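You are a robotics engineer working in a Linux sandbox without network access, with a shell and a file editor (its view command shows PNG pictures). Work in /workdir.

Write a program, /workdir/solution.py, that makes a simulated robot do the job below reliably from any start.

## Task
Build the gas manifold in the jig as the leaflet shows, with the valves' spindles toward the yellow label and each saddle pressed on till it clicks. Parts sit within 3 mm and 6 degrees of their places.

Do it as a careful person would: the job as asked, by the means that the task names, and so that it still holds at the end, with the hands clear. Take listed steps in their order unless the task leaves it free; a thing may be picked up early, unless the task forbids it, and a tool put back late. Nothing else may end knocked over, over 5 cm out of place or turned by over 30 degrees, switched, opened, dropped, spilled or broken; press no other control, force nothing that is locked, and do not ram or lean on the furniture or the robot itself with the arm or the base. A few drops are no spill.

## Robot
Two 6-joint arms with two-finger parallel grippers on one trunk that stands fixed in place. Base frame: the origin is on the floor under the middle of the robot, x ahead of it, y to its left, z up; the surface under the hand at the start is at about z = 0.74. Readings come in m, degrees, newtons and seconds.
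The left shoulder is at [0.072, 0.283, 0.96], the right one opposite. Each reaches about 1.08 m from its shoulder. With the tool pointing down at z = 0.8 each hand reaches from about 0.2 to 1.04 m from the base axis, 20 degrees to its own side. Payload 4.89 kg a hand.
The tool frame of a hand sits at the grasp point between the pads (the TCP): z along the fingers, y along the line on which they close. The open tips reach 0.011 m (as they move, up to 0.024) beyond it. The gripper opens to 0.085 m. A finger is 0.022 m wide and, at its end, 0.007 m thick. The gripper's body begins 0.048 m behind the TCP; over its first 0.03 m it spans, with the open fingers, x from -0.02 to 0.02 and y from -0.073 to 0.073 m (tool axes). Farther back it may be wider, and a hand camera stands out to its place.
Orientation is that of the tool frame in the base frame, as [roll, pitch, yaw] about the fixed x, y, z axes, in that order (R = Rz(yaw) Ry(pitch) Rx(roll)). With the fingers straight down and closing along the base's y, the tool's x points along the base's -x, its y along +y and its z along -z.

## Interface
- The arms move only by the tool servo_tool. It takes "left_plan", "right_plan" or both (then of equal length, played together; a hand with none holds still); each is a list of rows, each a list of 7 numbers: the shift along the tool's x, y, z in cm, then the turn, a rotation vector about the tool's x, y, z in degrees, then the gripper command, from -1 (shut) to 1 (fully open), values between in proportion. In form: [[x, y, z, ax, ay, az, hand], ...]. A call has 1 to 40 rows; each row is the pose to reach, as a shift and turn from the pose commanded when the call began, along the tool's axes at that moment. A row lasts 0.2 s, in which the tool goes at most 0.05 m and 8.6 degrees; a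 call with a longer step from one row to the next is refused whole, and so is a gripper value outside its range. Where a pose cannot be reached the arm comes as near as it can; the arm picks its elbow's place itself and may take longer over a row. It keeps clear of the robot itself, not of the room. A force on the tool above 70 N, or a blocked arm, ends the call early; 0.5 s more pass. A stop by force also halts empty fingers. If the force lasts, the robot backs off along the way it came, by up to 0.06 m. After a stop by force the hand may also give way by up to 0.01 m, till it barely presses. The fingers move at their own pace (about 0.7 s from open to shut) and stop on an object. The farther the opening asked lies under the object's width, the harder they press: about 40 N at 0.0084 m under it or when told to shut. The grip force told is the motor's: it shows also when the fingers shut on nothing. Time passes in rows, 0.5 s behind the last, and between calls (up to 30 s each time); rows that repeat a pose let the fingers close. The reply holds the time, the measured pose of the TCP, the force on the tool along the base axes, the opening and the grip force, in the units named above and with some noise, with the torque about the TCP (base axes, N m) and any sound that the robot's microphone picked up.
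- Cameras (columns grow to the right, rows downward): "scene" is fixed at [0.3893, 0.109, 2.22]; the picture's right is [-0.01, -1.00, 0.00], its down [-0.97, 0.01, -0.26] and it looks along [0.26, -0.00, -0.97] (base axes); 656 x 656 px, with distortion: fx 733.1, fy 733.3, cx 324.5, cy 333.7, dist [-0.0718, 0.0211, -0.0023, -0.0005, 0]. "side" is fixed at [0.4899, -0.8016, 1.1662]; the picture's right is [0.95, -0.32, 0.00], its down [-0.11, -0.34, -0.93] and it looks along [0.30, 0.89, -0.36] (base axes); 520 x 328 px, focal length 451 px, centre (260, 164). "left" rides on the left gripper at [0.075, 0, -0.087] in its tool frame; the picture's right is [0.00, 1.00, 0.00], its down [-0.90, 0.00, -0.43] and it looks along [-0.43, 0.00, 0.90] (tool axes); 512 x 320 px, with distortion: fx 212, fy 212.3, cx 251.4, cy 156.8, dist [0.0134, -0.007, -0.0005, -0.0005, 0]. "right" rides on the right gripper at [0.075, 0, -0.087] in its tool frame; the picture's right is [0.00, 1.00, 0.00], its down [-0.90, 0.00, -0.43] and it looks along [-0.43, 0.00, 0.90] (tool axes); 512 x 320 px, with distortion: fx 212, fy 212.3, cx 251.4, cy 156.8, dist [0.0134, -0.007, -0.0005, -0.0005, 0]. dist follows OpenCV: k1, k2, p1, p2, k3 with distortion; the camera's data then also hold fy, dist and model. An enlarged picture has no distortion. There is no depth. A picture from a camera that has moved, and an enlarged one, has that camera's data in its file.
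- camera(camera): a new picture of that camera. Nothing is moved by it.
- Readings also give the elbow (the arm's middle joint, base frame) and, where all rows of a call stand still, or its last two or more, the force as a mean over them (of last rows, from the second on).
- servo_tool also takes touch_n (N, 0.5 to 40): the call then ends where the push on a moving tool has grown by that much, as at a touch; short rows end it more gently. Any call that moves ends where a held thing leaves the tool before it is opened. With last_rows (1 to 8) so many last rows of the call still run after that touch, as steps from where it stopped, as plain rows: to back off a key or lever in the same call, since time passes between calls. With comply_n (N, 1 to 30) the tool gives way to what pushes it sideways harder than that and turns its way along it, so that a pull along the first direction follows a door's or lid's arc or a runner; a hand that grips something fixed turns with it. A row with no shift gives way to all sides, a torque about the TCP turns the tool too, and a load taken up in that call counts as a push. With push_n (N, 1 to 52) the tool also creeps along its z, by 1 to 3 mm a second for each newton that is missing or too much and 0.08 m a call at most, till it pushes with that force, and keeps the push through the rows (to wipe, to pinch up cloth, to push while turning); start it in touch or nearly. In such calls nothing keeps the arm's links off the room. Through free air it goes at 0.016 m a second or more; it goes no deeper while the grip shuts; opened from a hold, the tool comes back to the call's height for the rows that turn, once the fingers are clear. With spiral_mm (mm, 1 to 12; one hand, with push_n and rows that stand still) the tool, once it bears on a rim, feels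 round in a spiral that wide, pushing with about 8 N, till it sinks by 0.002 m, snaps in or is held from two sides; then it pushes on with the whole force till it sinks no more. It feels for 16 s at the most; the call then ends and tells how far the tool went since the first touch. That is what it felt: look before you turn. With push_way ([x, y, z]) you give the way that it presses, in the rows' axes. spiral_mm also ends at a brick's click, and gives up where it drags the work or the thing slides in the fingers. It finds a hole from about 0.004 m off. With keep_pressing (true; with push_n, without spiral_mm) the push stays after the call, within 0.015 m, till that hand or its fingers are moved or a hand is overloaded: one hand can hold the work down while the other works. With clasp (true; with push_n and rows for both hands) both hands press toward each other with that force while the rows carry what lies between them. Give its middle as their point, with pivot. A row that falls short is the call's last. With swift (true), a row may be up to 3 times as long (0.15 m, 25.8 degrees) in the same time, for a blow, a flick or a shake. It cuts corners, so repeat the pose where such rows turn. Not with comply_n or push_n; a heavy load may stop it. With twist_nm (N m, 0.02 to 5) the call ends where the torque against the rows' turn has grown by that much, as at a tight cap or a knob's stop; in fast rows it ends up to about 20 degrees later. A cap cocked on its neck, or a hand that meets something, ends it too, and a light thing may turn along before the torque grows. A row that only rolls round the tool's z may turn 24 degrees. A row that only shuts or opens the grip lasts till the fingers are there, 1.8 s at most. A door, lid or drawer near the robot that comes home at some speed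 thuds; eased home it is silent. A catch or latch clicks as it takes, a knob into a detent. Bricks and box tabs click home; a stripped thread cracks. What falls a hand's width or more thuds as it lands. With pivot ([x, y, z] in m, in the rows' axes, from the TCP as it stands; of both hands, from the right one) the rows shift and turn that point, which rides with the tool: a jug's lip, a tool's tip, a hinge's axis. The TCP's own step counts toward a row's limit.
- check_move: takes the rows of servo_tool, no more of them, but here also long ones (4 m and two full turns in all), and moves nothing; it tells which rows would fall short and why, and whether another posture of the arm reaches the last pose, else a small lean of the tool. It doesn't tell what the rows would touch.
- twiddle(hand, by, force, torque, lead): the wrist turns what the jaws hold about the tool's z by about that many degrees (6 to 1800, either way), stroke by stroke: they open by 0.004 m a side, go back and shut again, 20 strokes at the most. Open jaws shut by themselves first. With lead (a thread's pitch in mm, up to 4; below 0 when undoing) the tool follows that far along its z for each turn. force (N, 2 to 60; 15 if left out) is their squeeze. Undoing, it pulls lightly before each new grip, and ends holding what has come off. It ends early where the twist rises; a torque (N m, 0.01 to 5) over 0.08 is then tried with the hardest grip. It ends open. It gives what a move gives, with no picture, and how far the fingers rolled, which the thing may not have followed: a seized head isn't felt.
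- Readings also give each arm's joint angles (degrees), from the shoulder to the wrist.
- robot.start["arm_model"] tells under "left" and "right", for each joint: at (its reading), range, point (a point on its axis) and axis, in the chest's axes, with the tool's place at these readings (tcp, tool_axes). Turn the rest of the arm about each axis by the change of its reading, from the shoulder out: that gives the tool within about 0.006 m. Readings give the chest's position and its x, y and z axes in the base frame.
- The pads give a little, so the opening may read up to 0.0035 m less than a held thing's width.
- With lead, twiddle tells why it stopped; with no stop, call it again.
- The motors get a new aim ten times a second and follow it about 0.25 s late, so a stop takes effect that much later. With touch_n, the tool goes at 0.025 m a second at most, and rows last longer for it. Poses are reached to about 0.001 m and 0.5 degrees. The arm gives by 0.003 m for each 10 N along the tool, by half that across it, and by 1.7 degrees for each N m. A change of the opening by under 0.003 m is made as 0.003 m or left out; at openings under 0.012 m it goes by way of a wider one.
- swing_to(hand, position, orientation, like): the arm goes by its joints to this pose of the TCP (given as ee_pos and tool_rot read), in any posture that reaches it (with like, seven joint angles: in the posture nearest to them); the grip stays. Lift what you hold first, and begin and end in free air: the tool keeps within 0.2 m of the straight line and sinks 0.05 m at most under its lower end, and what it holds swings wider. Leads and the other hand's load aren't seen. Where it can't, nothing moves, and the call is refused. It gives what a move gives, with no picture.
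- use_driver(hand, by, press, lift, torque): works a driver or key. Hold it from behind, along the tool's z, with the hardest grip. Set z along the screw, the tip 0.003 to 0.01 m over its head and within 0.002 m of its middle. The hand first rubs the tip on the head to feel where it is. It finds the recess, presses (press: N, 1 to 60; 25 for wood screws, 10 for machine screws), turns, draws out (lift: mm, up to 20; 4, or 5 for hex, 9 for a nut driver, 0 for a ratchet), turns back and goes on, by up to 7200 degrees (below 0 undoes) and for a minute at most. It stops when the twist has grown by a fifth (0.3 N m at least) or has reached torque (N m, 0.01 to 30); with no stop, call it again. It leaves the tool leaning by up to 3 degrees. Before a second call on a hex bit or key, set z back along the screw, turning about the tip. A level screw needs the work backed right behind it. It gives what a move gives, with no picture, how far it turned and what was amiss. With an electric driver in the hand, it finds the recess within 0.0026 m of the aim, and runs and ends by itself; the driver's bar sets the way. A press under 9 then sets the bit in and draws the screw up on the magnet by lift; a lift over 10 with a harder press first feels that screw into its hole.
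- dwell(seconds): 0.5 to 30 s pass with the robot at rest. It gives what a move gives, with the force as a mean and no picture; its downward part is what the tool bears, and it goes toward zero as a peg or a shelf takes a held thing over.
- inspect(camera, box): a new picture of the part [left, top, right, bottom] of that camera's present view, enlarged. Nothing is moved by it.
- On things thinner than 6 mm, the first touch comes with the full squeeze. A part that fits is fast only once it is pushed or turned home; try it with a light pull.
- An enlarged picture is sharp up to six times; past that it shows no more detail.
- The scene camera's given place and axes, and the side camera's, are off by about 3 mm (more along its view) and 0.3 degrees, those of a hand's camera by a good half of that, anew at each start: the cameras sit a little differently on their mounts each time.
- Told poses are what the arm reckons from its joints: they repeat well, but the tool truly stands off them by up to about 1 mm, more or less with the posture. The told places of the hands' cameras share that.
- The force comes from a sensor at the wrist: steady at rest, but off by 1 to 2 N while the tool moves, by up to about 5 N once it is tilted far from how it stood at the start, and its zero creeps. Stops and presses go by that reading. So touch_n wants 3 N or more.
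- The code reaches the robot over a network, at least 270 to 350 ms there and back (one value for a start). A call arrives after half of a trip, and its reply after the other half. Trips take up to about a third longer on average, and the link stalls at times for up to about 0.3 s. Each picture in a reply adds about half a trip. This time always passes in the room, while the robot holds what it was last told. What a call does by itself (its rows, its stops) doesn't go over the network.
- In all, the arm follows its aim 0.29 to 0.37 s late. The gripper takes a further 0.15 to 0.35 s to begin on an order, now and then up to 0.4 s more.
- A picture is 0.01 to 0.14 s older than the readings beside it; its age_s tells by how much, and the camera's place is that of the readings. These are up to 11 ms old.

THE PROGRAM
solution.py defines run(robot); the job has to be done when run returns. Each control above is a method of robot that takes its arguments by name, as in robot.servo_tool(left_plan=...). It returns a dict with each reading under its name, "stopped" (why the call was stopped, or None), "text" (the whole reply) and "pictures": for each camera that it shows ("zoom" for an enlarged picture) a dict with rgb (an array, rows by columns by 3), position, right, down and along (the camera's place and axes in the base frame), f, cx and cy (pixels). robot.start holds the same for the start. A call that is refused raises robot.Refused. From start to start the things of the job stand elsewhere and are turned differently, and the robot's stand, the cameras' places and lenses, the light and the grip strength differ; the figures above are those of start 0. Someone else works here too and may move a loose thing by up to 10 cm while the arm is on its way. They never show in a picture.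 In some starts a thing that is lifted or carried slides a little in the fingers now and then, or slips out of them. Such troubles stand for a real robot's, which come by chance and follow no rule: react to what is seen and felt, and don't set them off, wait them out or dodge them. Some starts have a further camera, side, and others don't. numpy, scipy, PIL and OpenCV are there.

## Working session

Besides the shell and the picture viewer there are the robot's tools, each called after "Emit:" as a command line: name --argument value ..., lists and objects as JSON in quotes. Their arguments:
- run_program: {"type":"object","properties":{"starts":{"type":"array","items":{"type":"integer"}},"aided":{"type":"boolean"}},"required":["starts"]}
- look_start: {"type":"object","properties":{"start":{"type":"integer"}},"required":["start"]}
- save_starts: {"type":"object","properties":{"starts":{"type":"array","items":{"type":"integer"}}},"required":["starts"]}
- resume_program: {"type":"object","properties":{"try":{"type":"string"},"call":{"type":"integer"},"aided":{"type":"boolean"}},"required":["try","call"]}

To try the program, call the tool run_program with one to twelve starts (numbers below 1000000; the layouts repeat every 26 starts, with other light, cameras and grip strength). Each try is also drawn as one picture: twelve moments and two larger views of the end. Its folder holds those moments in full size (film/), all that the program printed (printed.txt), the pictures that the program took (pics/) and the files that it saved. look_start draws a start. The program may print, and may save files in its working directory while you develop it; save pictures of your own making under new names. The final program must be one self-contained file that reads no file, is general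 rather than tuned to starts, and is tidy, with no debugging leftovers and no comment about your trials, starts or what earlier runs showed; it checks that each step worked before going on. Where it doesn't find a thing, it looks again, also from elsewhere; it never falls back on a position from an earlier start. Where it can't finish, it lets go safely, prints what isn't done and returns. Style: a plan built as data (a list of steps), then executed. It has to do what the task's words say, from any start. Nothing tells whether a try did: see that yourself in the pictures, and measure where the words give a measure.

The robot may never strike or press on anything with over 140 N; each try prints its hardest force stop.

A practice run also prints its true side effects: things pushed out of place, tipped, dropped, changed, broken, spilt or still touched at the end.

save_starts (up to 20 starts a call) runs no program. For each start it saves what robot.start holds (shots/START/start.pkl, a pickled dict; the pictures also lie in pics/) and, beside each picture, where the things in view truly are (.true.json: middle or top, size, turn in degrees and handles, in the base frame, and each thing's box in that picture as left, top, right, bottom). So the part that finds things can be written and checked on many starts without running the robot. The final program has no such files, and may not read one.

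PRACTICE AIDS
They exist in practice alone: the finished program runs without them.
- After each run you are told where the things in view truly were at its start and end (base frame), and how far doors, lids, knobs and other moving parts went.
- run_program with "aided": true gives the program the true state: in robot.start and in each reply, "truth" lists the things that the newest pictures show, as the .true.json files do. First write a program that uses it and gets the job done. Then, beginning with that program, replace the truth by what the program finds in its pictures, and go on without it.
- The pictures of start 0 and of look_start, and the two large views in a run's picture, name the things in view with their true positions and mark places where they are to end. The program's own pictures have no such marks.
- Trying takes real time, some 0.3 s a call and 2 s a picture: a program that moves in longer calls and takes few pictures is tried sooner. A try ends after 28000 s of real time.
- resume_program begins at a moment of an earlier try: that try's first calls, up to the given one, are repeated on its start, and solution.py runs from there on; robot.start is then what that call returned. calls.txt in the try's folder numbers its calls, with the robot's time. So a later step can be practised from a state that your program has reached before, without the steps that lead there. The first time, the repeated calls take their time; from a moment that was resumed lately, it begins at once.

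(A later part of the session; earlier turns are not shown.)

```bash
cd /workdir && cat dev/src/80_*.py dev/src/90_*.py
```

```text
# ---------------------------------------------------------------- the robot

ROWS_PER_CALL = 20
WIDEST = 85.2


class Link:
    """The robot, with its latest readings and whether it has heard a click."""

    def __init__(self, robot):
        self.robot, self.readings, self.clicked = robot, robot.start, False

    def call(self, control, **arguments):
        try:
            reply = getattr(self.robot, control)(**arguments)
        except self.robot.Refused as refusal:
            raise Trouble(f"{control} was refused: {refusal}") from refusal
        heard = [line for line in reply.get("text", "").splitlines() if line.startswith("heard")]
        self.clicked |= any("snap" in line or "click" in line for line in heard)
        LOG("  !!", heard, str(reply.get("stopped"))[:110]) if heard or reply.get("stopped") and "as was asked" not in reply["stopped"] else 0
        if "left_ee_pos" in reply:
            self.readings = reply
        return reply

    def enlarge(self, camera, plain, points):
        """The camera's data and picture of the part of its view where the points are; None if they are outside."""
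        pixels = plain.project(points)
        low, high = np.clip([pixels.min(0), pixels.max(0)], 0, plain.size)
        if (high - low).min() < 4:
            return None
        half = plain.size / 2 * np.clip(((high - low) / plain.size).max(), 1 / 6, 1)
        middle = np.clip((low + high) / 2, half, plain.size - half)
        box = np.round([*middle - half, *middle + half]).astype(int).tolist()
        return self.call("inspect", camera=camera, box=box)["pictures"]["zoom"]

    def scene_view(self):
        plain = Picture.from_reply(self.robot.start["pictures"]["scene"])
        (x0, y0), (x1, y1) = BENCH_AREA
        half = (x1 - x0) / 4 + 15, (y1 - y0) / 6 + 15
        tiles = [self.enlarge("scene", plain, section(2, BENCH_Z + 10, rect(*half, (x, y))))
                 for x in np.linspace(x0, x1, 5)[1::2] for y in np.linspace(y0, y1, 7)[1::2]]
        return top_view([Picture.from_reply(tile) for tile in tiles if tile])


class Arm:
    def __init__(self, link, name, side):
        self.link, self.name, self.side = link, name, side
        self.opening = WIDEST
        self.plain = Picture.from_reply(link.robot.start["pictures"][name])
        self.mount = inv(self.pose) @ self.plain.pose
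        self.parking = shift(360, 580 * side, 970) @ turn(z=25 * side) @ DOWN

    @property
    def pose(self):
        readings = self.link.readings
        axes = Rotation.from_euler("xyz", readings[self.name + "_tool_rot"], degrees=True).as_matrix()
        return frame(axes, np.array(readings[self.name + "_ee_pos"]) * 1000)

    @property
    def width(self):
        return self.link.readings[self.name + "_gripper_width"] * 1000

    @property
    def hand(self):
        return [Placed(shape(round(self.width)), self.pose) for shape in (fingers, hand_body)]

    def holds(self, width):
        return abs(self.width - width) < 3

    def play(self, poses, opening=None, touch=None):
        """Goes through the poses, a row each. Returns whether a touch ended it; any other stop is trouble."""
        self.opening = self.opening if opening is None else min(max(opening, 0), WIDEST)
        options = {"touch_n": touch} if touch else {}
        base = self.pose
        for first in range(0, len(poses), ROWS_PER_CALL):
            steps = inv(base) @ np.array(poses[first:first + ROWS_PER_CALL])
            rows = [[*step[:3, 3] / 10, *rotation_of(step), 2 * self.opening / WIDEST - 1] for step in steps]
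            stopped = self.link.call("servo_tool", **{self.name + "_plan": np.round(rows, 4).tolist()}, **options)["stopped"]
            if stopped and touch and "as was asked" in stopped:
                return True
            if stopped:
                raise Trouble(stopped)
            base = base @ steps[-1]
        return False

    def grip(self, opening):
        self.play([self.pose] * 2, opening)

    def go(self, rows, opening=None):
        """Plays rows through free air and checks that the tool got there."""
        self.play([*rows, rows[-1]], opening)
        distance, angle = apart(self.pose, rows[-1])
        if distance > 8 or angle > 3:
            raise Trouble(f"the {self.name} arm fell short by {distance:.0f} mm and {angle:.0f} degrees")

    def move(self, offset):
        self.go(straight(self.pose, shift(*offset) @ self.pose))

    def creep(self, start, end, touch):
        """Goes to the start, then slowly on to the end, unless it touches something first."""
        shares = np.linspace(0, 1, int(apart(start, end)[0] / 2.5) + 2)[1:]
        rows = [shift(*share * (end - start)[:3, 3]) @ start for share in shares]
        return self.play(straight(self.pose, start) + rows, touch=touch)

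    def look(self, points):
        """An enlarged picture of the points from the hand's camera."""
        camera = self.pose @ self.mount
        data = self.link.enlarge(self.name, Picture(self.plain.rgb, camera, self.plain.focal, self.plain.centre), points)
        if data is None:
            raise Trouble("the hand's camera doesn't see the place")
        return Picture.from_reply(data, frame(Picture.from_reply(data).pose[:3, :3], camera[:3, 3]))

    def calibrate(self):
        """Finds where the camera sits on the hand, from a picture of the pads."""
        for opening in (55, 40, 70):
            self.grip(opening)
            tool, shape = self.pose, pads(self.width)
            picture = self.look(apply(tool, around(shape, 8)))
            axes = picture.pose[:3, :3]
            poses = [shift(*depth * axes[:, 2]) @ tool for depth in range(-11, 12, 2)]
            seen = search(picture, shape, poses, 5, 0.4, normal=axes[:, 2])[0].pose
            seen = refine([picture], shape, seen, (3, 3, 5, 0.01, 0.01, 0.01), 0.4, axes=axes, swell=0.01)
            score = search(picture, shape, [seen], 0, 0.4)[0].score
            LOG("calib", self.name, (inv(tool) @ seen)[:3, 3].round(2), round(score, 2))
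            if score > 0.3:
                self.mount = shift(*-(inv(tool) @ seen)[:3, 3]) @ self.mount
                return


def around(shape, margin):
    """The corners of a box round the shape."""
    low, high = shape.corners.min(0) - margin, shape.corners.max(0) + margin
    return np.array([np.where(pick, low, high) for pick in np.ndindex(2, 2, 2)])


# ---------------------------------------------------------------- the work

# seat: the part's pose in the jig. base: what it is lined up with. The rest are heights over
# the seat: entry, where it may begin to meet things; guided, under which it can only go home;
# drop, where it is let go. press: whether it is pressed till it clicks.
Step = namedtuple("Step", "name kind seat base entry guided drop press")

PLAN = [
    *(Step(f"valve {n} in its nest", VALVE_KIND, shift(x, 0, 16), JIG_KIND, 8, 6, 0, False)
      for n, x in enumerate(NESTS, 1)),
    *(Step(f"seal {n} on its spigot", SEAL_KIND, shift(x, 0, 42), VALVE_KIND, 10, 7, 4, False)
      for n, x in enumerate(NESTS, 1)),
    Step("pipe on the valves", PIPE_KIND, shift(0, 0, 44), JIG_KIND, 24, 6.5, 0, False),
    *(Step(f"saddle {n} clicked on", SADDLE_KIND, shift(x, 0, 35.8), JIG_KIND, 28, 6, 0, True)
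      for n, x in enumerate(NESTS, 1)),
]
ATTEMPTS = 7
SEEN, GLIMPSED = 0.6, 0.45
STANDING = (8, 8, 1.0, 0.3, 0.3, 6)
FIXED = (5, 5, 0.5, 0.01, 0.01, 0.3)
FREE = (3, 3, 2, 4, 4, 4)
LOOKOUTS = [(LEFT, 700, 470), (LEFT, 960, 470), (LEFT, 860, 50), (RIGHT, 700, 0), (RIGHT, 700, -380), (RIGHT, 960, -380)]


def nearest_twin(thing, pose):
    """Of the poses that look like this one, the nearest to the thing's."""
    return min(pose @ np.array(thing.kind.twins), key=lambda twin: apart(twin, thing.pose)[1])


def focus(thing, grip):
    """The point of a part that matters for a grip, and how much round it is looked at."""
    return apply(grip, 15 * UP) if thing.shape.radius > 60 else thing.shape.middle, min(thing.shape.radius, 150)


class Worker:
    def __init__(self, robot):
        self.link, self.bench = Link(robot), Bench()
        self.arms = {LEFT: Arm(self.link, "left", LEFT), RIGHT: Arm(self.link, "right", RIGHT)}
        self.shunned = []
        self.stale = True

    # ---- getting about

    def travel(self, arm, pose, opening=None, load=None, grip=None):
        if pose is not arm.parking:
            self.park(self.arms[-arm.side])
        points = apply(inv(grip), load.shape.skin(4)) if load else np.zeros((0, 3))
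        width = max(arm.width, opening or 0)
        arm.go(Relief(self.bench, load).path(arm.side, arm.pose, pose, width, points), opening)

    def park(self, *arms):
        for arm in arms or self.arms.values():
            if apart(arm.pose, arm.parking)[0] > 30:
                self.travel(arm, arm.parking)

    def withdraw(self, arm):
        """Opens the fingers and takes the hand up off the part."""
        arm.grip(arm.width + GAP)
        arm.move(HOVER * way_in(arm.pose))

    def step_back(self, arm):
        """Takes the hand up and aside, for a second view that the fingers don't hide."""
        back, inward = (unit(way * [1, 1, 0]) for way in (-arm.pose[:3, 0], shoulder(arm.side) - arm.pose[:3, 3]))
        offsets = [30 * UP + 55 * unit(way) for way in (back + 0.3 * inward, back + inward, inward)]
        tools = np.array([shift(*offset) @ arm.pose for offset in offsets])
        costs = Relief(self.bench).tool_costs(tools, np.full(3, arm.width))[SIDES.index(arm.side)]
        arm.move(offsets[np.argmin(costs + [0, 1, 2])] if costs.min() < np.inf else 20 * UP)

    # ---- looking

    def survey(self, step):
        """Looks over the bench, with the hands' cameras too if the jig or such a part doesn't show."""
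        kind = step.kind
        self.park()
        self.bench.forget_loose()
        view, content = self.link.scene_view()
        self.bench.survey(view, content, step)
        KEEP('survey', view, None, self.bench.things, content=content)
        for side, x, y in LOOKOUTS:
            if self.bench.jig and self.bench.loose(kind):
                break
            self.look_out(self.arms[side], np.array([x, y, BENCH_Z]), step)
        if not (self.bench.jig and self.bench.loose(kind)):
            raise Trouble(f"no {kind.name if self.bench.jig else 'jig'} was found")
        self.stale = False

    def look_out(self, arm, point, step):
        """Surveys the bench round a point from above it."""
        heading = np.degrees(np.arctan2(*(point - shoulder(arm.side))[1::-1]))
        above = shift(*point + 340 * UP) @ turn(z=heading) @ shift(x=-70) @ DOWN
        self.travel(arm, above, WIDEST)
        picture = arm.look(section(2, BENCH_Z, rect(160, 230, point[:2])))
        self.bench.survey(*top_view([picture], [picture.silhouette(arm.hand, 8)]), step)
        KEEP('lookout', picture, None, self.bench.things)

    def close_look(self, arm, thing, about, size, slack, satisfies=lambda pose: True):
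        """Finds a thing, by what shows of it round one of its points, and notes where it is.
        Unless the first look satisfies, there is a second one from elsewhere."""
        point = apply(thing.pose, about)
        radius = (4 if thing.kind is JIG_KIND else 8) if thing.seen_close else 16
        turns = (0, -7, 7) if thing.shape.radius < 60 and thing.kind.yaw_step < 360 and not thing.built else (0,)
        poses = [turned_about(thing.pose, point, angle * UP) for angle in turns]
        near = self.bench.near(point, size + 20, but=thing)
        enough = SEEN if thing.kind is not JIG_KIND else 0.3 if thing.seen_close else GLIMPSED
        pictures, matches = [], []
        for again in (False, True):
            if again:
                self.step_back(arm)
            pictures.append(arm.look(point + (size + radius) * np.concatenate([np.eye(3), -np.eye(3)])))
            matches.append(locate(pictures[-1], thing.kind, poses, radius, slack, arm.hand + near, about=about))
            score, pose = max(matches, key=lambda match: match.score)
            if again and min(match.score for match in matches) > enough:
                pose = refine(pictures, thing.shape, pose, slack, 2 * thing.kind.grain, near, about=about)
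            LOG(" look", thing.kind.name, round(matches[-1].score, 2), (apply(pose, about) - point).round(1), rotation_of(pose @ inv(thing.pose)).round(1))
            KEEP("look", pictures[-1], Placed(thing.shape, pose), arm.hand + near, prior=thing.pose, about=about)
            if score > enough and (again or satisfies(pose)):
                self.bench.correct(thing, pose, about)
                return pose
        raise Trouble(f"the {thing.kind.name} isn't where it was")

    def look_in_hand(self, arm, thing, leg):
        """The grip as it is now, should the part have slid in the fingers."""
        tool, grip = arm.pose, leg.grip
        pose, pinch = tool @ inv(grip), apply(tool, (tip_depth(arm.width) - 6) * UP)
        picture = arm.look(apply(pose, around(thing.shape, 8)))
        slack = (2.5, 0.4, 2.5, 0.7, thing.kind.wobble, 0.7)
        poses = [turned_about(pose, pinch, 1.6 * k * thing.kind.wobble * tool[:3, 1]) for k in range(-2, 3)]
        score, found = locate(picture, thing.kind, poses, 8, slack, arm.hand, tool[:3, :3],
                              picture.pose[:3, 2], apply(inv(pose), pinch))
        LOG(" hand", round(score, 2), (apply(inv(tool) @ found @ inv(pose), pinch) - apply(inv(tool), pinch)).round(1), rotation_of(inv(tool) @ found @ grip).round(1), round(arm.width, 1))
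        KEEP("hand", picture, Placed(thing.shape, found), arm.hand, prior=pose, tool=tool)
        if score < (SEEN if thing.kind is SEAL_KIND else GLIMPSED) or not arm.holds(leg.width):
            raise Trouble(f"the {thing.kind.name} isn't in the fingers as it should be")
        thing.pose = found
        return inv(found) @ tool

    # ---- moving a part

    def take(self, arm, thing, leg):
        """Picks the part up; False if it lies otherwise than the leg assumed."""
        about, size = focus(thing, leg.grip)
        known = thing.seen_close
        seen = self.close_look(arm, thing, about, size, STANDING)
        distance, angle = apart(seen, leg.start, about)
        if distance > (4 if known else 10) or angle > 7:
            return False
        tool = seen @ leg.grip
        way = way_in(tool)
        arm.go(straight(arm.pose, shift(*(HOVER - 8) * way) @ tool))
        if arm.creep(shift(*12 * way) @ tool, tool, 6):
            if apart(arm.pose, tool)[0] > 2.5:
                raise Trouble(f"the hand met something on its way to the {thing.kind.name}")
            arm.move(1.5 * way)
        arm.grip(leg.width - thing.kind.squeeze)
        LOG(" shut", round(arm.width, 1), self.link.readings[arm.name + "_grasp_force"], (inv(tool) @ arm.pose)[:3, 3].round(1))
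        if not arm.holds(leg.width):
            raise Trouble(f"the fingers didn't shut on the {thing.kind.name} as they should")
        return True

    def line_up(self, arm, leg, step):
        """The part's seat, from a look at what it goes into."""
        jig = self.bench.jig
        if step.base is JIG_KIND:
            about = apply(step.seat @ leg.twin @ leg.grip, 20 * UP)
            return self.close_look(arm, jig, about, 160 if step.kind.shape.radius > 60 else 80, FIXED) @ step.seat
        valve = min(self.bench.all(VALVE_KIND), key=lambda valve: apart(valve.pose, jig.pose @ step.seat)[0])
        before = valve.pose
        spigot = apply(self.close_look(arm, valve, 26 * UP, 28, STANDING), 26 * UP)
        valve.pose = before
        return frame(jig.pose[:3, :3], spigot)

    def is_seated(self, arm, thing, seat, grip):
        """Looks whether the part lies on its seat."""
        points = thing.shape.skin(5)
        points = points[np.linalg.norm(points, axis=1) < 130]

        def home(pose):
            squares = ((apply(pose, points) - apply(seat, points)) ** 2).mean(0)
            return squares[:2].sum() < 2.4 ** 2 and squares[2] < 2.8 ** 2

        return home(self.close_look(arm, thing, *focus(thing, grip), FREE, home))

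    def lower(self, arm, tool, entry):
        """Lowers the tool to a pose, or till what it holds bears on something; returns the height left."""
        arm.go(straight(arm.pose, shift(z=HOVER - 8) @ tool))
        touched = arm.creep(shift(z=entry + 3) @ tool, shift(z=-1.5) @ tool, 4)
        LOG(" lowered", touched, (arm.pose - tool)[:3, 3].round(1), self.link.readings[arm.name + "_force"])
        return (arm.pose - tool)[2, 3]

    def press(self, arm):
        """Presses straight down, harder and harder, till there is a click."""
        for force in (20, 28, 38):
            if not self.link.clicked:
                arm.play([shift(z=-depth) @ arm.pose for depth in np.linspace(0, force * 0.8, 17)[1:]], touch=force)
                LOG(" press", force, arm.pose[2, 3].round(1))
        return self.link.clicked

    def lift(self, arm, thing):
        if arm.play([shift(z=rise) @ arm.pose for rise in range(3, 16, 3)], touch=9):
            raise Trouble(f"the {thing.kind.name} is caught on something")

    def fit(self, arm, thing, leg, step):
        """Lowers the held part onto its seat, and returns its pose there."""
        for _ in range(3):
            grip = self.look_in_hand(arm, thing, leg)
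            end = self.line_up(arm, leg, step) @ leg.twin
            height = self.lower(arm, shift(z=step.drop) @ end @ grip, step.entry - step.drop) + step.drop
            if (self.link.clicked or height < step.guided and self.press(arm)) if step.press else height < step.guided:
                return end
            self.lift(arm, thing)
            arm.go(straight(arm.pose, shift(z=HOVER) @ end @ grip))
        raise Trouble(f"the {thing.kind.name} wouldn't go into its place")

    def carry(self, planner, leg, step):
        """Does one leg. Returns whether the part is now on its seat."""
        arm, thing = self.arms[leg.side], planner.thing
        self.travel(arm, shift(*HOVER * way_in(leg.start @ leg.grip)) @ leg.start @ leg.grip, leg.width + GAP)
        thing.pose = leg.start
        if self.bench.at_seat(step, thing) and not step.press:
            if self.is_seated(arm, thing, nearest_twin(thing, self.bench.jig.pose @ step.seat), leg.grip):
                return True
        if not self.take(arm, thing, leg):
            return False
        self.lift(arm, thing)
        end = shift(z=step.drop) @ self.bench.jig.pose @ step.seat @ leg.twin if leg.final else leg.end
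        try:
            arm.move((HOVER - 15) * UP)
            self.travel(arm, shift(z=HOVER) @ end @ leg.grip, load=thing, grip=leg.grip)
            if leg.final:
                end = self.fit(arm, thing, leg, step)
            else:
                self.lower(arm, end @ self.look_in_hand(arm, thing, leg), 3)
        except Trouble:
            if not (step.press and self.link.clicked):
                self.put_aside(arm, planner, leg)
            raise
        self.withdraw(arm)
        thing.pose, thing.seen_close = end, True
        return leg.final and (step.press or self.is_seated(arm, thing, end, leg.grip))

    def put_aside(self, arm, planner, leg):
        """If the part is still in the fingers, feels it down onto the bench."""
        self.link.call("dwell", seconds=1)
        LOG(" aside", arm.holds(leg.width), arm.width, arm.pose[:3, 3].round())
        if arm.holds(leg.width):
            stop = planner.set_down(leg)
            tool = (stop.end if stop else leg.start) @ leg.grip
            arm.move(max(0, BENCH_Z + 130 - arm.pose[2, 3]) * UP + UP)
            self.travel(arm, shift(z=HOVER) @ tool, load=planner.thing, grip=leg.grip)
            self.lower(arm, tool, 25)

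    def do(self, step):
        """Works at a step till it is done; raises the last trouble if it can't."""
        last = Trouble("it wouldn't go into its place")
        self.link.clicked = False
        for _ in range(ATTEMPTS):
            leg, done = None, False
            try:
                if self.stale or not self.bench.loose(step.kind):
                    self.survey(step)
                loose = self.bench.loose(step.kind)
                loose = [thing for thing in loose if self.bench.at_seat(step, thing)] or loose
                planner, leg = plan_leg(self.bench, loose, shift(z=step.drop) @ self.bench.jig.pose @ step.seat, self.shunned)
                LOG("LEG t", self.link.readings["time_s"], step.name, "LR"[leg.side < 0], leg.start[:2, 3].round(), "w", leg.width, "c %.1f" % leg.cost, "tilt", np.degrees(np.arcsin([(leg.start @ leg.grip)[2, 0], (leg.end @ leg.grip)[2, 0]])).round(), "" if leg.final else leg.end[:2, 3].round())
                done = self.carry(planner, leg, step)
            except Trouble as trouble:
                LOG("TROUBLE", f"{step.name}: {trouble}")
                last, self.stale = trouble, True
                if leg:
                    self.shunned.append((leg.side, leg.start @ leg.grip))
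                self.free_hands()
            if done or step.press and self.link.clicked:
                planner.thing.pose, planner.thing.built = self.bench.jig.pose @ step.seat, True
                return
        raise last

    def free_hands(self):
        for arm in self.arms.values():
            if arm.pose[2, 3] < BENCH_Z + 150:
                self.withdraw(arm)

    def start(self):
        self.park()
        for arm in self.arms.values():
            arm.calibrate()


def run(robot):
    worker = Worker(robot)
    done = 0
    try:
        worker.start()
        for step in PLAN:
            worker.do(step)
            done += 1
    except Trouble as trouble:
        print(f"Stopped: {trouble}. Not done: {', '.join(step.name for step in PLAN[done:])}.")
    worker.park()
```

```bash
cd /workdir && cat dev/dbg.py dev/mk.sh dev/lg.sh dev/kv.py dev/ed.py dev/lib.py; ls runs | tail -12; ls runs/015_start3 | head -20
```

```text
import pickle as _pk
_log=open('log.txt','w'); _n=[0]
def LOG(*a):
    print(*a,file=_log,flush=True)
    if str(a[0]).startswith(('TROUBLE',)): print(str(a[1])[:150])
def KEEP(name,pic,thing,others,**kw):
    _n[0]+=1
    nm=lambda s:next((k for k,v in globals().items() if v is s),None)
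    o=[(nm(t.shape) or round(2*abs(t.shape.corners[:,1]).min()),t.pose) for t in others]
    _pk.dump(dict(name=name,jpg=cv2.imencode('.png',np.clip(pic.rgb,0,255).astype(np.uint8))[1],pose=pic.pose,focal=pic.focal,centre=pic.centre,thing=thing and (nm(thing.shape),thing.pose),others=o,**kw),open('k%03d.pkl'%_n[0],'wb'))
    print('   #%d'%_n[0],file=_log,flush=True)
cd /workdir; cat dev/src/*.py dev/dbg.py > solution.py; python3 -m py_compile solution.py
# compact log: joins "#n" onto the line before
python3 - "$@" <<'P'
import sys,glob,re
s=open(glob.glob('/workdir/runs/'+sys.argv[1]+'/log.txt')[0]).read()
s=re.sub(r'\n +#',' #',s); s=re.sub(r' +',' ',s).replace('[ ','[').replace(' ]',']').replace('-0. ','0 ').replace('. ',' ').replace('.]',']')
L=s.splitlines()
if len(sys.argv)<3 or sys.argv[2]!='all': L=[l for l in L if not l.startswith((' big',' small'))]
print('\n'.join(L))
P
# usage: kv.py run out cols width n1 n2 ...   (viewer for k###.pkl)
exec(open('/workdir/dev/lib.py').read())
def load(run,n):
    d=pickle.load(open(f'{run}/k{int(n):03d}.pkl','rb'))
    pic=Picture(cv2.imdecode(d['jpg'],1),d['pose'],d['focal'],d['centre'])
    def sh(nm): return globals()[nm] if isinstance(nm,str) else fingers(nm or 0)
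    d['pic']=pic
    d['O']=[Placed(sh(a),b) for a,b in d['others']]
    if d['thing']: d['T']=Placed(globals()[d['thing'][0]] if d['thing'][0] else pads(d['width']),d['thing'][1])
    return d
def render(d,n=''):
    pic=d['pic']
    im=np.clip(pic.rgb,0,255).astype(np.uint8).copy()
    if d['thing']:
        if 'prior' in d: draw(pic,[Placed(d['T'].shape,d['prior'])],d['O'],im,(0,255,255))
        draw(pic,[d['T']],d['O'],im)
    else: draw(pic,d['O'],[],im)
    cv2.putText(im,f"{n} {d['name']}",(5,20),0,0.7,(255,255,0),2)
    return im
if __name__=='__main__':
    run=glob.glob('/workdir/runs/'+sys.argv[1]+'*')[0]
    mont([render(load(run,n),n) for n in sys.argv[5:]],'/workdir/v/'+sys.argv[2]+'.png',int(sys.argv[3]),int(sys.argv[4]) or None)
import os
os.chdir('/workdir/dev/src')
def sub(f,a,b,n=1):
    import glob
    f=glob.glob(str(f)+'*')[0]; s=open(f).read(); assert a in s,(f,a); open(f,'w').write(s.replace(a,b) if n==0 else s.replace(a,b,n))
def cut(f,a,b,new):
    import glob
    f=glob.glob(str(f)+'*')[0]; s=open(f).read(); i=s.index(a); j=s.index(b,i) if b else len(s); open(f,'w').write(s[:i]+new+s[j:])
import sys,glob,pickle,json,time
sys.path.insert(0,'/workdir')
from mont import mont
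def LOG(*a): pass
def KEEP(*a,**k): pass
exec(compile(''.join(open(f).read() for f in sorted(glob.glob('/workdir/dev/src/*.py'))),'/workdir/dev/all.py','exec'))
open('/workdir/dev/all.py','w').write(''.join(open(f).read() for f in sorted(glob.glob('/workdir/dev/src/*.py'))))
def yaw_of(T): return np.degrees(np.arctan2(T[1,0],T[0,0]))
def draw(pic,things,others=(),im=None,col=(255,0,255)):
    im=np.clip(pic.rgb,0,255).astype(np.uint8) if im is None else im
    for t in things:
        for u,v in np.round(pic.trace(t,others,3).pixels).astype(int): im[v,u]=col
    return im
012_start1
013_start0
013_start1
014_start0
014_start1
014_start2
015_start2
015_start3
015_start4
015_start5
015_start6
015_start7
calls.txt
film
film.png
k001.pkl
k002.pkl
k003.pkl
k004.pkl
k005.pkl
k006.pkl
k007.pkl
k008.pkl
k009.pkl
k010.pkl
k011.pkl
k012.pkl
k013.pkl
k014.pkl
k015.pkl
k016.pkl
k017.pkl
```

```bash
cd /workdir && sh dev/lg.sh 015_start3
```

```text
calib left [-2.44 -0.93 2.47] 0.55
calib right [-0.87 0.13 0.79] 0.5
LEG t 11.1 valve 1 in its nest L [747 462] w 26.0 c 1.7 tilt [0 0] 
 look valve 1.23 [-5.7 -6.3 -0.2] [0 0.2 -0.7] #2
 shut 25.9 26.4 [0.2 -1.5 0.6]
 !! [] stopped in row 2 (left hand): the held thing left the tool; the commanded pose is now the measured one
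 aside False 16.400000000000002 [742 454 819]
TROUBLE valve 1 in its nest: stopped in row 2 (left hand): the held thing left the tool; the commanded pose is now the measured one
 seated? 0.27
LEG t 70.8 valve 1 in its nest L [925 430] w 26.0 c 1.7 tilt [0 0] 
 look valve 0.0 [6.6 -26.9 0.1] [0 0 0.4] #4
 look valve 0.01 [6.9 15.6 0.1] [0 0 -8.2] #5
TROUBLE valve 1 in its nest: the valve isn't where it was
 seated? 0.27
LEG t 120.4 valve 1 in its nest L [930 498] w 26.0 c 1.7 tilt [0 0] 
 look valve 1.12 [-1.4 -2 -0.2] [0.1 0.1 -0.5] #7
 shut 25.9 25.9 [-0.5 0 -0.1]
 !! ['heard: thud'] stopped in row 7 (left hand): the held thing left the tool; the commanded pose is now the measured one
 aside False 16.400000000000002 [842 325 861]
TROUBLE valve 1 in its nest: stopped in row 7 (left hand): the held thing left the tool; the commanded pose is now the measured one
 seated? 0.28
LEG t 181.5 valve 1 in its nest L [915 327] w 26.0 c 2.2 tilt [0 0] 
 look valve 1.19 [-1.1 2 -0.1] [0.2 -0.2 0.2] #9
 shut 25.9 25.6 [0.3 0.4 0.2]
 hand 1.13 [-0.5 -0.1 -0.3] [0.2 0.3 0.1] 25.9 #10
 look jig 0.92 [0.9 0.2 -0] [0 0 -0.2] #11
 lowered False [0.4 0.4 0.1] [-0.1, 0.8, 2.8]
 look valve 1.26 [0.2 0.3 0.1] [-0.1 0.5 -0.1] #12
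LEG t 250.0 valve 2 in its nest L [897 411] w 26.0 c 2.5 tilt [0 0] 
 look valve 1.11 [-0.2 -1.6 -0.1] [0 0.1 -0.4] #13
 shut 25.9 27.0 [-0.1 0.3 0.5]
 hand 1.17 [0.6 -0.1 -0.3] [0.2 0.7 -0.3] 25.9 #14
 look jig 0.85 [0 0 -0] [0 0 0] #15
 lowered True [0.2 -0.3 0.1] [0.0, 0.4, 1.6]
 look valve 1.25 [0.4 -0.1 -0] [0 0.2 -0.3] #16
LEG t 276.7 valve 3 in its nest L [1006 376] w 69.3 c 6.4 tilt [-15 -15] 
 look valve 1.16 [-0.4 -0.1 0.1] [-0.1 -0.1 -0.8] #17
 shut 70.0 30.0 [-0.4 0 -0.7]
 !! [] stopped in row 13 (left hand): the held thing left the tool; the commanded pose is now the measured one
 aside False 59.2 [819 163 831]
TROUBLE valve 3 in its nest: stopped in row 13 (left hand): the held thing left the tool; the commanded pose is now the measured one
 seated? 0.38
LEG t 306.3 valve 3 in its nest L [755 130] w 69.3 c 5.1 tilt [0 -0] 
 look valve 1.36 [-0.7 0.8 0.1] [0 0 -0.3] #19
 shut 70.0 29.8 [0 -0.2 -0.1]
 hand 1.13 [0.1 -0.2 3.5] [0 -0.9 -0.3] 70.0 #20
 look jig 0.98 [-0.3 0.2 0.1] [0 0 -0.1] #21
 !! [] stopped in row 2 (left hand): the held thing left the tool; the commanded pose is now the measured one
 aside False 59.2 [820 158 796]
TROUBLE valve 3 in its nest: stopped in row 2 (left hand): the held thing left the tool; the commanded pose is now the measured one
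 seated? 1.11
LEG t 377.3 valve 3 in its nest L [831 162] w 26.0 c 1.7 tilt [0 0] 
 look valve 1.22 [-0.1 0.6 0.3] [0 0.5 -0.6] #23
LEG t 419.0 valve 4 in its nest L [782 454] w 26.0 c 1.7 tilt [0 0] 
 look valve 0.65 [3.2 -2.8 1.6] [-0.1 0.1 -0.5] #24
 shut 29.5 29.8 [-0.4 -0.3 -1.6]
TROUBLE valve 4 in its nest: the fingers didn't shut on the valve as they should
 seated? 0.3
LEG t 438.4 valve 4 in its nest L [782 453] w 26.0 c 2.3 tilt [0 -0] 
 look valve 0.65 [-2 0.8 0] [0 -0.1 0] #26
 shut 31.1 29.9 [0.3 -0.3 -1.9]
TROUBLE valve 4 in its nest: the fingers didn't shut on the valve as they should
 seated? 0.3
LEG t 491.3 valve 4 in its nest L [786 459] w 26.0 c 4.7 tilt [0 0] 
 look valve 0.66 [4 -2.7 1.6] [-0.1 0 -0.6] #28
 shut 29.2 30.0 [0.4 0.5 -2.1]
TROUBLE valve 4 in its nest: the fingers didn't shut on the valve as they should
 seated? 0.29
LEG t 539.8 valve 4 in its nest L [788 461] w 69.3 c 4.8 tilt [15 15] 
 look valve 0.9 [1.5 -0.8 0.1] [-0.1 -0.1 -0.6] #30
 shut 70.0 30.2 [0.2 0.1 -0.4]
 !! [] stopped in row 1 (left hand): the held thing left the tool; the commanded pose is now the measured one
 aside False 59.2 [781 469 821]
TROUBLE valve 4 in its nest: stopped in row 1 (left hand): the held thing left the tool; the commanded pose is now the measured one
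 seated? 0.3
LEG t 598.3 valve 4 in its nest L [789 464] w 69.3 c 4.8 tilt [15 15] 
 look valve 0.66 [1.7 -1.2 0] [0 -0.1 -0.6] #32
 shut 70.0 30.0 [0.1 0.3 -1]
 hand 0.72 [0.5 0 -0.3] [-0.5 1.7 0.3] 70.0 #33
 look jig 0.93 [-0.4 0.3 -0.1] [0 0 0] #34
 lowered True [0 0 1.7] [-0.9, -0.2, 1.3]
 look valve 0.82 [-0.2 -0.8 0.1] [0.5 -0.3 0.6] #35
LEG t 660.5 seal 1 on its spigot L [937 -74] w 15.6 c 2.9 tilt [30 30] 
 look seal 1.25 [-4.1 2 0] [0.1 0.1 0.1] #36
 shut 14.8 2.4 [0.6 -0.4 0.5]
 hand 1.14 [-0.3 0 -0.4] [0 -2.7 0] 14.8 #37
 look valve 1.25 [1.2 0.3 -0] [0 -0.1 0.3] #38
 lowered False [0.5 0.2 -1.6] [0.8, 0.2, 1.0]
 look seal 1.08 [0.1 -0.1 0.1] [-0.3 0.4 -0.1] #39
LEG t 701.3 seal 2 on its spigot L [954 -35] w 15.6 c 2.6 tilt [30 30] 
 look seal 1.24 [0.3 -0.3 0] [0.1 0.1 -1.1] #40
 shut 15.1 3.3 [-0.2 -0.9 0.1]
 hand 1.14 [0.3 0.2 -0.1] [-0.2 -3.3 -0.2] 14.8 #41
 look valve 1.32 [1 -0.1 -0.1] [-0.1 0 0.4] #42
 lowered False [-0.2 0.4 -1.6] [-0.7, 0.2, 1.6]
 look seal 1.08 [-0.2 -0.3 0] [-1.8 0.8 -0.3] #43
LEG t 741.0 seal 3 on its spigot R [891 -145] w 15.6 c 2.5 tilt [30 30] 
 look seal 1.22 [0 1.6 0] [0.1 0.1 0.2] #44
 shut 14.8 1.3 [0.3 0.2 -0.4]
 hand 1.16 [0.3 0.2 0.5] [0.1 -3.5 -0] 14.8 #45
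 look valve 1.26 [-0.2 0.6 0] [-0.1 0 -0.4] #46
 lowered False [0.2 0.6 -1.1] [2.8, 0.5, 0.5]
 look seal 1.09 [0 0.5 0] [-0.1 0.3 0] #47
LEG t 788.7 seal 4 on its spigot R [912 -107] w 15.6 c 2.5 tilt [30 30] 
 look seal 1.22 [0.2 -0.6 0] [-0.1 0.1 0.8] #48
 shut 14.0 1.1 [0.2 0.4 -0.6]
 hand 1.14 [0.9 -0.1 1.3] [-0.1 -4.3 -0] 14.0 #49
 look valve 1.06 [0.5 0.5 0.2] [0 0 -0.1] #50
 lowered False [0.2 0.2 -1.9] [2.4, 0.3, 0.5]
 look seal 1.24 [0.5 0 0] [-0.3 -0.2 0.1] #51
LEG t 815.9 pipe on the valves L [725 123] w 16.24 c 0.1 tilt [0 0] 
 look pipe 1.01 [1.5 -1.2 0.2] [0 0 0] #52
 shut 16.7 29.6 [-0.5 0.4 -0.5]
 hand 0.71 [-3.6 -0.2 3.7] [0.1 -5 -0.2] 16.7 #53
 look jig 0.84 [1 -0.4 0.2] [0 0 0] #54
 lowered True [0.3 -0.2 2] [-0.1, 0.0, 2.6]
 look pipe 0.91 [0.1 -3.8 3.1] [1.6 0.1 -0.1] #55
 look pipe 0.83 [0.3 -3.7 4] [1.3 0.5 -0.2] #56
LEG t 857.4 pipe on the valves L [832 196] w 16.24 c -0.1 tilt [16 15] 
 look pipe 0.8 [-1 1 -0.1] [0.6 -1.1 -0] #57
 look pipe 0.84 [-0.9 0.9 -0.2] [0.6 -0.6 -0] #58
 look pipe 0.8 [0 -0.1 -0] [0 0 0] #59
 shut 16.7 30.2 [-0.5 -0.6 0.2]
 hand 0.69 [0.4 -0.1 -0.2] [0 0.3 0.1] 16.7 #60
 look jig 0.84 [-1.8 0.7 -0] [0 0 -0] #61
 lowered True [0.4 -0.5 0.3] [-0.7, 0.1, -0.5]
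 look pipe 0.8 [0.5 -0.1 0.6] [-0.1 -0.2 -0.2] #62
LEG t 891.7 saddle 1 clicked on L [645 177] w 25.6 c 5.3 tilt [-45 45] 
 look saddle 1.14 [1.3 1.3 -0] [0 0 -0.5] #63
 shut 25.2 25.8 [-0.2 -0.1 0.1]
 hand 0.89 [-0.9 0 0.2] [0.1 3.7 -0] 25.2 #64
 look jig 0.73 [0.8 0.1 -0.2] [0 0 0.1] #65
 lowered True [1.1 -0.1 2.3] [-1.3, -0.3, 1.4]
 !! ['heard: snap'] stopped in row 14 (left hand): the force on the tool changed by as much as was asked; the commanded pose now l
 press 20 812.0
LEG t 927.7 saddle 2 clicked on L [671 -51] w 25.6 c 5.3 tilt [-45 45] 
 look saddle 0.72 [-1.5 0.2 0.1] [0 0 0.1] #66
 shut 25.6 26.4 [-0.3 -0.5 -0.1]
 hand 0.93 [0.1 0 0.2] [0.3 0.2 -0] 25.6 #67
 look jig 0.78 [-0.4 0.1 -0] [0 0 -0] #68
 lowered True [0.2 -0.5 1.2] [-0.5, -0.9, 1.4]
 !! ['heard: snap'] stopped in row 14 (left hand): the force on the tool changed by as much as was asked; the commanded pose now l
 press 20 810.1
LEG t 963.3 saddle 3 clicked on L [813 -142] w 25.6 c 5.3 tilt [-45 45] 
 look saddle 1.31 [-1.2 -0.5 0.2] [-0.1 0 0.2] #69
 shut 25.2 27.1 [-0.1 -0.1 0.1]
 hand 0.85 [-0.9 0 0.4] [0.2 5.3 -0] 25.2 #70
 look jig 0.8 [0 0.1 -0] [0 0 0.1] #71
 lowered True [0.1 0.2 2.7] [-1.3, -0.5, 0.3]
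 !! ['heard: snap'] stopped in row 14 (left hand): the force on the tool changed by as much as was asked; the commanded pose now l
 press 20 813.6
LEG t 1002.3 saddle 4 clicked on R [873 -255] w 25.6 c 10.8 tilt [-30 60] [770 -180]
 look saddle 1.17 [-1.5 1.3 -0] [0 0 -0.5] #72
 shut 25.6 25.5 [-0.9 -0.6 0.2]
 hand 1.06 [0.2 0.2 0.5] [0.5 0 -0.2] 25.6 #73
 lowered False [-0.1 0.2 -0.2] [1.7, -0.3, 4.1]
LEG t 1042.8 saddle 4 clicked on L [770 -180] w 25.6 c 2.0 tilt [15 15] 
 look saddle 1.27 [-0.1 -0.2 0.1] [0 -0.1 0.4] #74
 shut 25.6 27.1 [0.3 -0.3 0.7]
 hand 0.65 [-0.3 -0.1 0.4] [0 0.6 -0.1] 25.6 #75
 look jig 0.84 [0.1 -0.6 -0.3] [0 0 -0.1] #76
 lowered True [0.2 -0.2 7.2] [-0.7, 0.2, 1.8]
 hand 0.68 [-0.4 0.1 1.8] [0 1.4 -0] 25.6 #77
 look jig 0.85 [-0.1 -0.1 -0.2] [0 0 -0.1] #78
 lowered True [-0.4 0.1 8.3] [-0.8, -0.2, 1.4]
 hand 0.66 [-0.3 0 1.8] [-0.1 1.6 -0] 25.6 #79
 look jig 0.82 [-0.2 0.1 -0.1] [0 0 0] #80
 lowered True [-0.3 -0.1 8.5] [-0.5, 0.3, 1.5]
 aside True 25.6 [830 88 853]
 lowered True [-0.7 0.4 3.5] [0.4, 0.2, 1.4]
TROUBLE saddle 4 clicked on: the saddle wouldn't go into its place
 seated? 0.43
LEG t 1133.0 saddle 4 clicked on L [761 -151] w 25.6 c 2.0 tilt [15 15] 
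 look saddle 0.96 [-1.2 1.8 0] [0 0 0.2] #82
 shut 25.6 27.2 [0.5 -0.1 -0.8]
 hand 0.74 [-0.8 -0.2 0.5] [-0.3 -0.6 0.1] 25.6 #83
 look jig 0.78 [0.9 -0.1 0.3] [0 0 0] #84
 lowered True [0.5 -0.1 7.1] [0.4, 0.4, 2.0]
 hand 0.72 [-0.3 -0.2 0.4] [-0.4 0.1 0] 25.6 #85
 look jig 0.87 [0.2 -0.4 0.1] [0 0 0] #86
 lowered True [-0.1 -0.1 7.1] [-1.1, 1.8, 2.1]
 hand 0.73 [-0.4 -0.2 0.4] [-0.2 0 -0] 25.6 #87
 look jig 0.83 [-0.1 -0.2 0.3] [0 0 0] #88
 lowered True [0.4 0.2 6.6] [-0.4, 1.3, 2.4]
 aside True 25.6 [831 86 852]
 lowered True [-0.2 0.3 0.7] [0.3, 0.7, 1.5]
TROUBLE saddle 4 clicked on: the saddle wouldn't go into its place
 seated? 0.44
LEG t 1251.7 saddle 4 clicked on R [762 -152] w 25.6 c 2.0 tilt [15 15] 
 look saddle 1.21 [-2.5 3 0.1] [0.1 0 -0.1] #90
 shut 25.6 27.0 [-0.2 0.5 -0.3]
 hand 0.61 [0.6 0 0.7] [0.1 -0.2 -0.8] 25.6 #91
 look jig 0.74 [-1 1.3 -0.5] [0 0 -0.2] #92
 lowered True [0.1 -0.4 7] [1.0, 0.0, 0.9]
 hand 0.62 [0.7 0.3 0.7] [-0.1 -0.1 -0.6] 25.6 #93
 look jig 0.77 [0.5 0 -0.4] [0 0 0.1] #94
 lowered True [0.7 -0.1 7.4] [1.0, 0.2, 0.9]
 hand 0.63 [0.3 0.3 0.8] [-0.1 -1.4 -0.6] 25.6 #95
 look jig 0.77 [-0.1 -0.2 -0.2] [0 0 0.1] #96
 lowered True [0.4 0 7.6] [0.6, 0.5, 0.8]
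 aside True 25.6 [830 86 851]
 lowered True [-0.3 -0.7 0.5] [-0.6, -0.8, 1.0]
TROUBLE saddle 4 clicked on: the saddle wouldn't go into its place
 seated? 0.43
LEG t 1358.7 saddle 4 clicked on L [761 -152] w 25.6 c 2.6 tilt [0 0] 
 look saddle 1.31 [-1.8 1 0] [-0.1 -0.1 0.3] #98
 shut 25.6 27.0 [0.1 -0.1 0.4]
 hand 0.79 [-0.5 0 -0.2] [-0.4 -0.1 0.1] 25.6 #99
 look jig 0.68 [-0.4 -0.4 0.2] [0 0 -0] #100
 lowered True [0.2 -0.5 7] [0.3, 1.2, 1.8]
 hand 0.78 [-0.4 0 -0.3] [-0.4 0 0.1] 25.6 #101
 look jig 0.68 [0 0 0.2] [0 0 -0] #102
 lowered True [-0.6 -0.3 7.1] [-0.1, 1.0, 1.9]
 hand 0.78 [-0.4 0 -0.3] [-0.4 -0.1 0] 25.6 #103
 look jig 0.72 [0.2 0.1 0.2] [0 0 0] #104
 lowered True [0.6 0.3 7] [0.3, 0.5, 1.6]
 aside True 25.6 [830 91 853]
 lowered True [0.2 0.1 -0.1] [-0.3, 0.8, 1.7]
TROUBLE saddle 4 clicked on: the saddle wouldn't go into its place
 seated? 0.43
LEG t 1465.8 saddle 4 clicked on L [762 -151] w 25.6 c 2.0 tilt [15 15] 
 look saddle 1.17 [-1.5 1.6 0.1] [0 0 -1.3] #106
 shut 25.6 27.0 [-0.2 -0.4 0.7]
 hand 0.84 [-0.3 -0.1 0.7] [-0.1 0.8 -0] 25.6 #107
 look jig 0.83 [0.6 -0.3 0.1] [0 0 0.1] #108
 lowered True [-0.6 -0.2 7.5] [0.2, 1.0, 2.0]
 hand 0.84 [-0.7 -0.2 0.8] [-0.1 -0.1 -0.1] 25.6 #109
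 look jig 0.76 [0 0 0.1] [0 0 0] #110
 lowered True [-0.2 -0.6 7.5] [-0.9, 0.9, 2.2]
 hand 0.77 [-0.4 -0.2 0.6] [-0.1 0.8 -0.1] 25.6 #111
 look jig 0.81 [0.2 0 0.1] [0 0 -0] #112
 lowered True [0.7 -0.5 7.4] [-0.1, 0.3, 2.0]
 aside True 25.6 [830 87 852]
 lowered True [-0.2 -0.7 4.6] [-0.2, 0.9, 1.7]
TROUBLE saddle 4 clicked on: the saddle wouldn't go into its place
 seated? 0.41
LEG t 1586.1 saddle 4 clicked on R [763 -152] w 25.6 c 2.9 tilt [-15 -15] 
 look saddle 1.33 [-2.7 2.3 0] [0.2 0 -0.1] #114
 shut 25.6 27.3 [0.1 0.5 -0.1]
 hand 0.89 [0 -0.1 0.4] [0.7 0.3 0.1] 25.6 #115
 look jig 0.78 [-0.8 0.3 -0.2] [0 0 -0] #116
 lowered True [0.3 -0.7 6.8] [0.9, 0.3, 1.0]
 hand 0.88 [0 0 0.3] [0.7 0.3 0.1] 25.6 #117
 look jig 0.76 [-0.3 0.2 0] [0 0 0] #118
 lowered True [0.1 0 6.9] [0.8, -0.1, 1.0]
 hand 0.87 [0.1 0.1 0.3] [0.6 0.3 0] 25.6 #119
 look jig 0.77 [-0.1 -0.3 -0] [0 0 0] #120
 lowered True [-0.4 -0.1 7] [1.1, 0.0, 1.0]
 aside True 25.6 [830 87 852]
 lowered True [0.4 -0.3 0.1] [1.1, -0.3, 0.7]
TROUBLE saddle 4 clicked on: the saddle wouldn't go into its place
```

View /workdir/runs/015_start3/film.png

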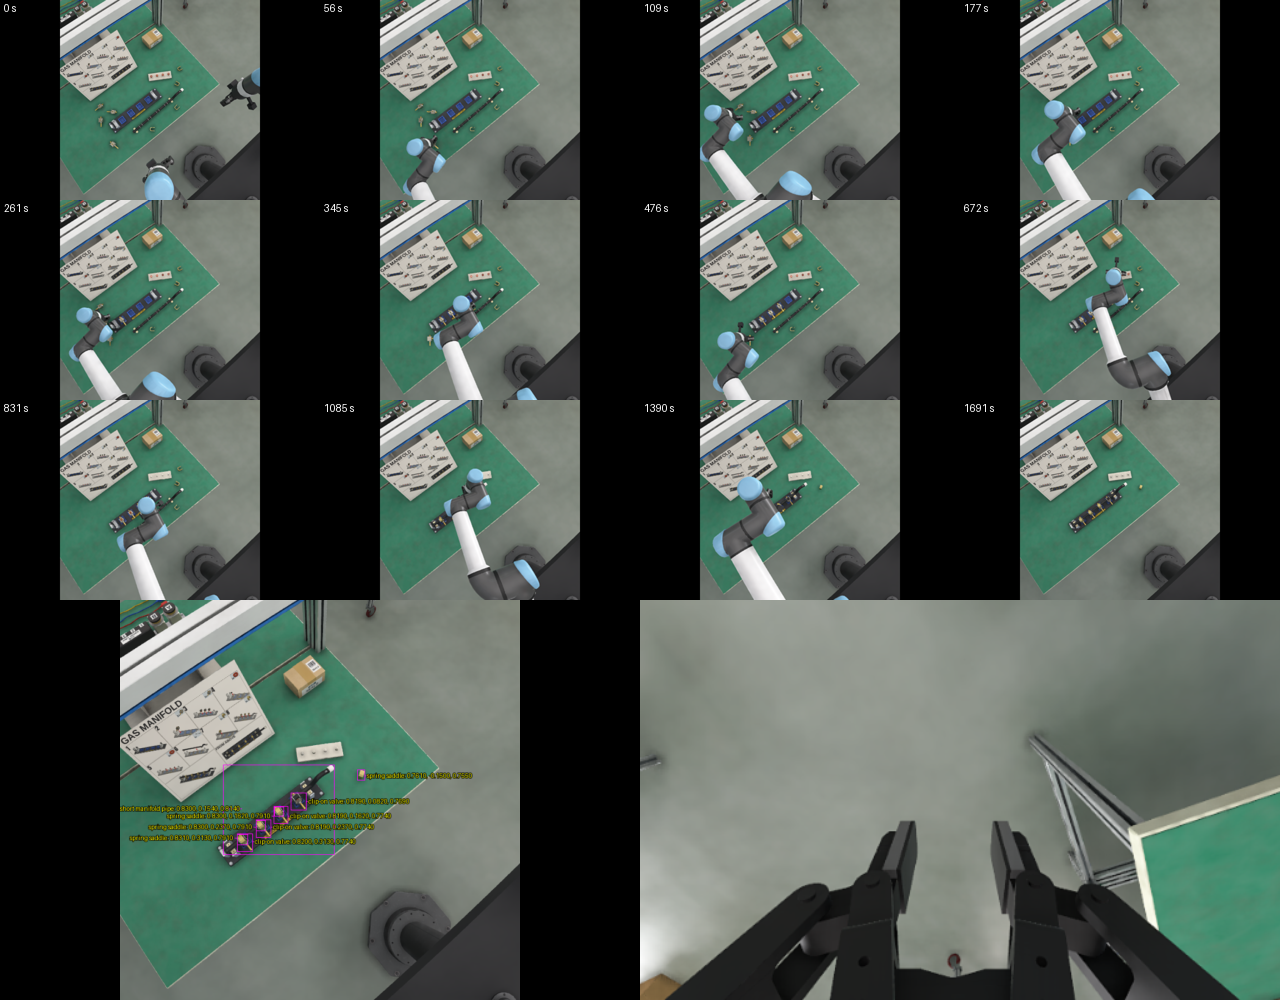

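```bash
cd /workdir && python3 dev/kv.py 015_start3 a 3 500 2 24 30 33 35 50
```

```text
(no output)
```

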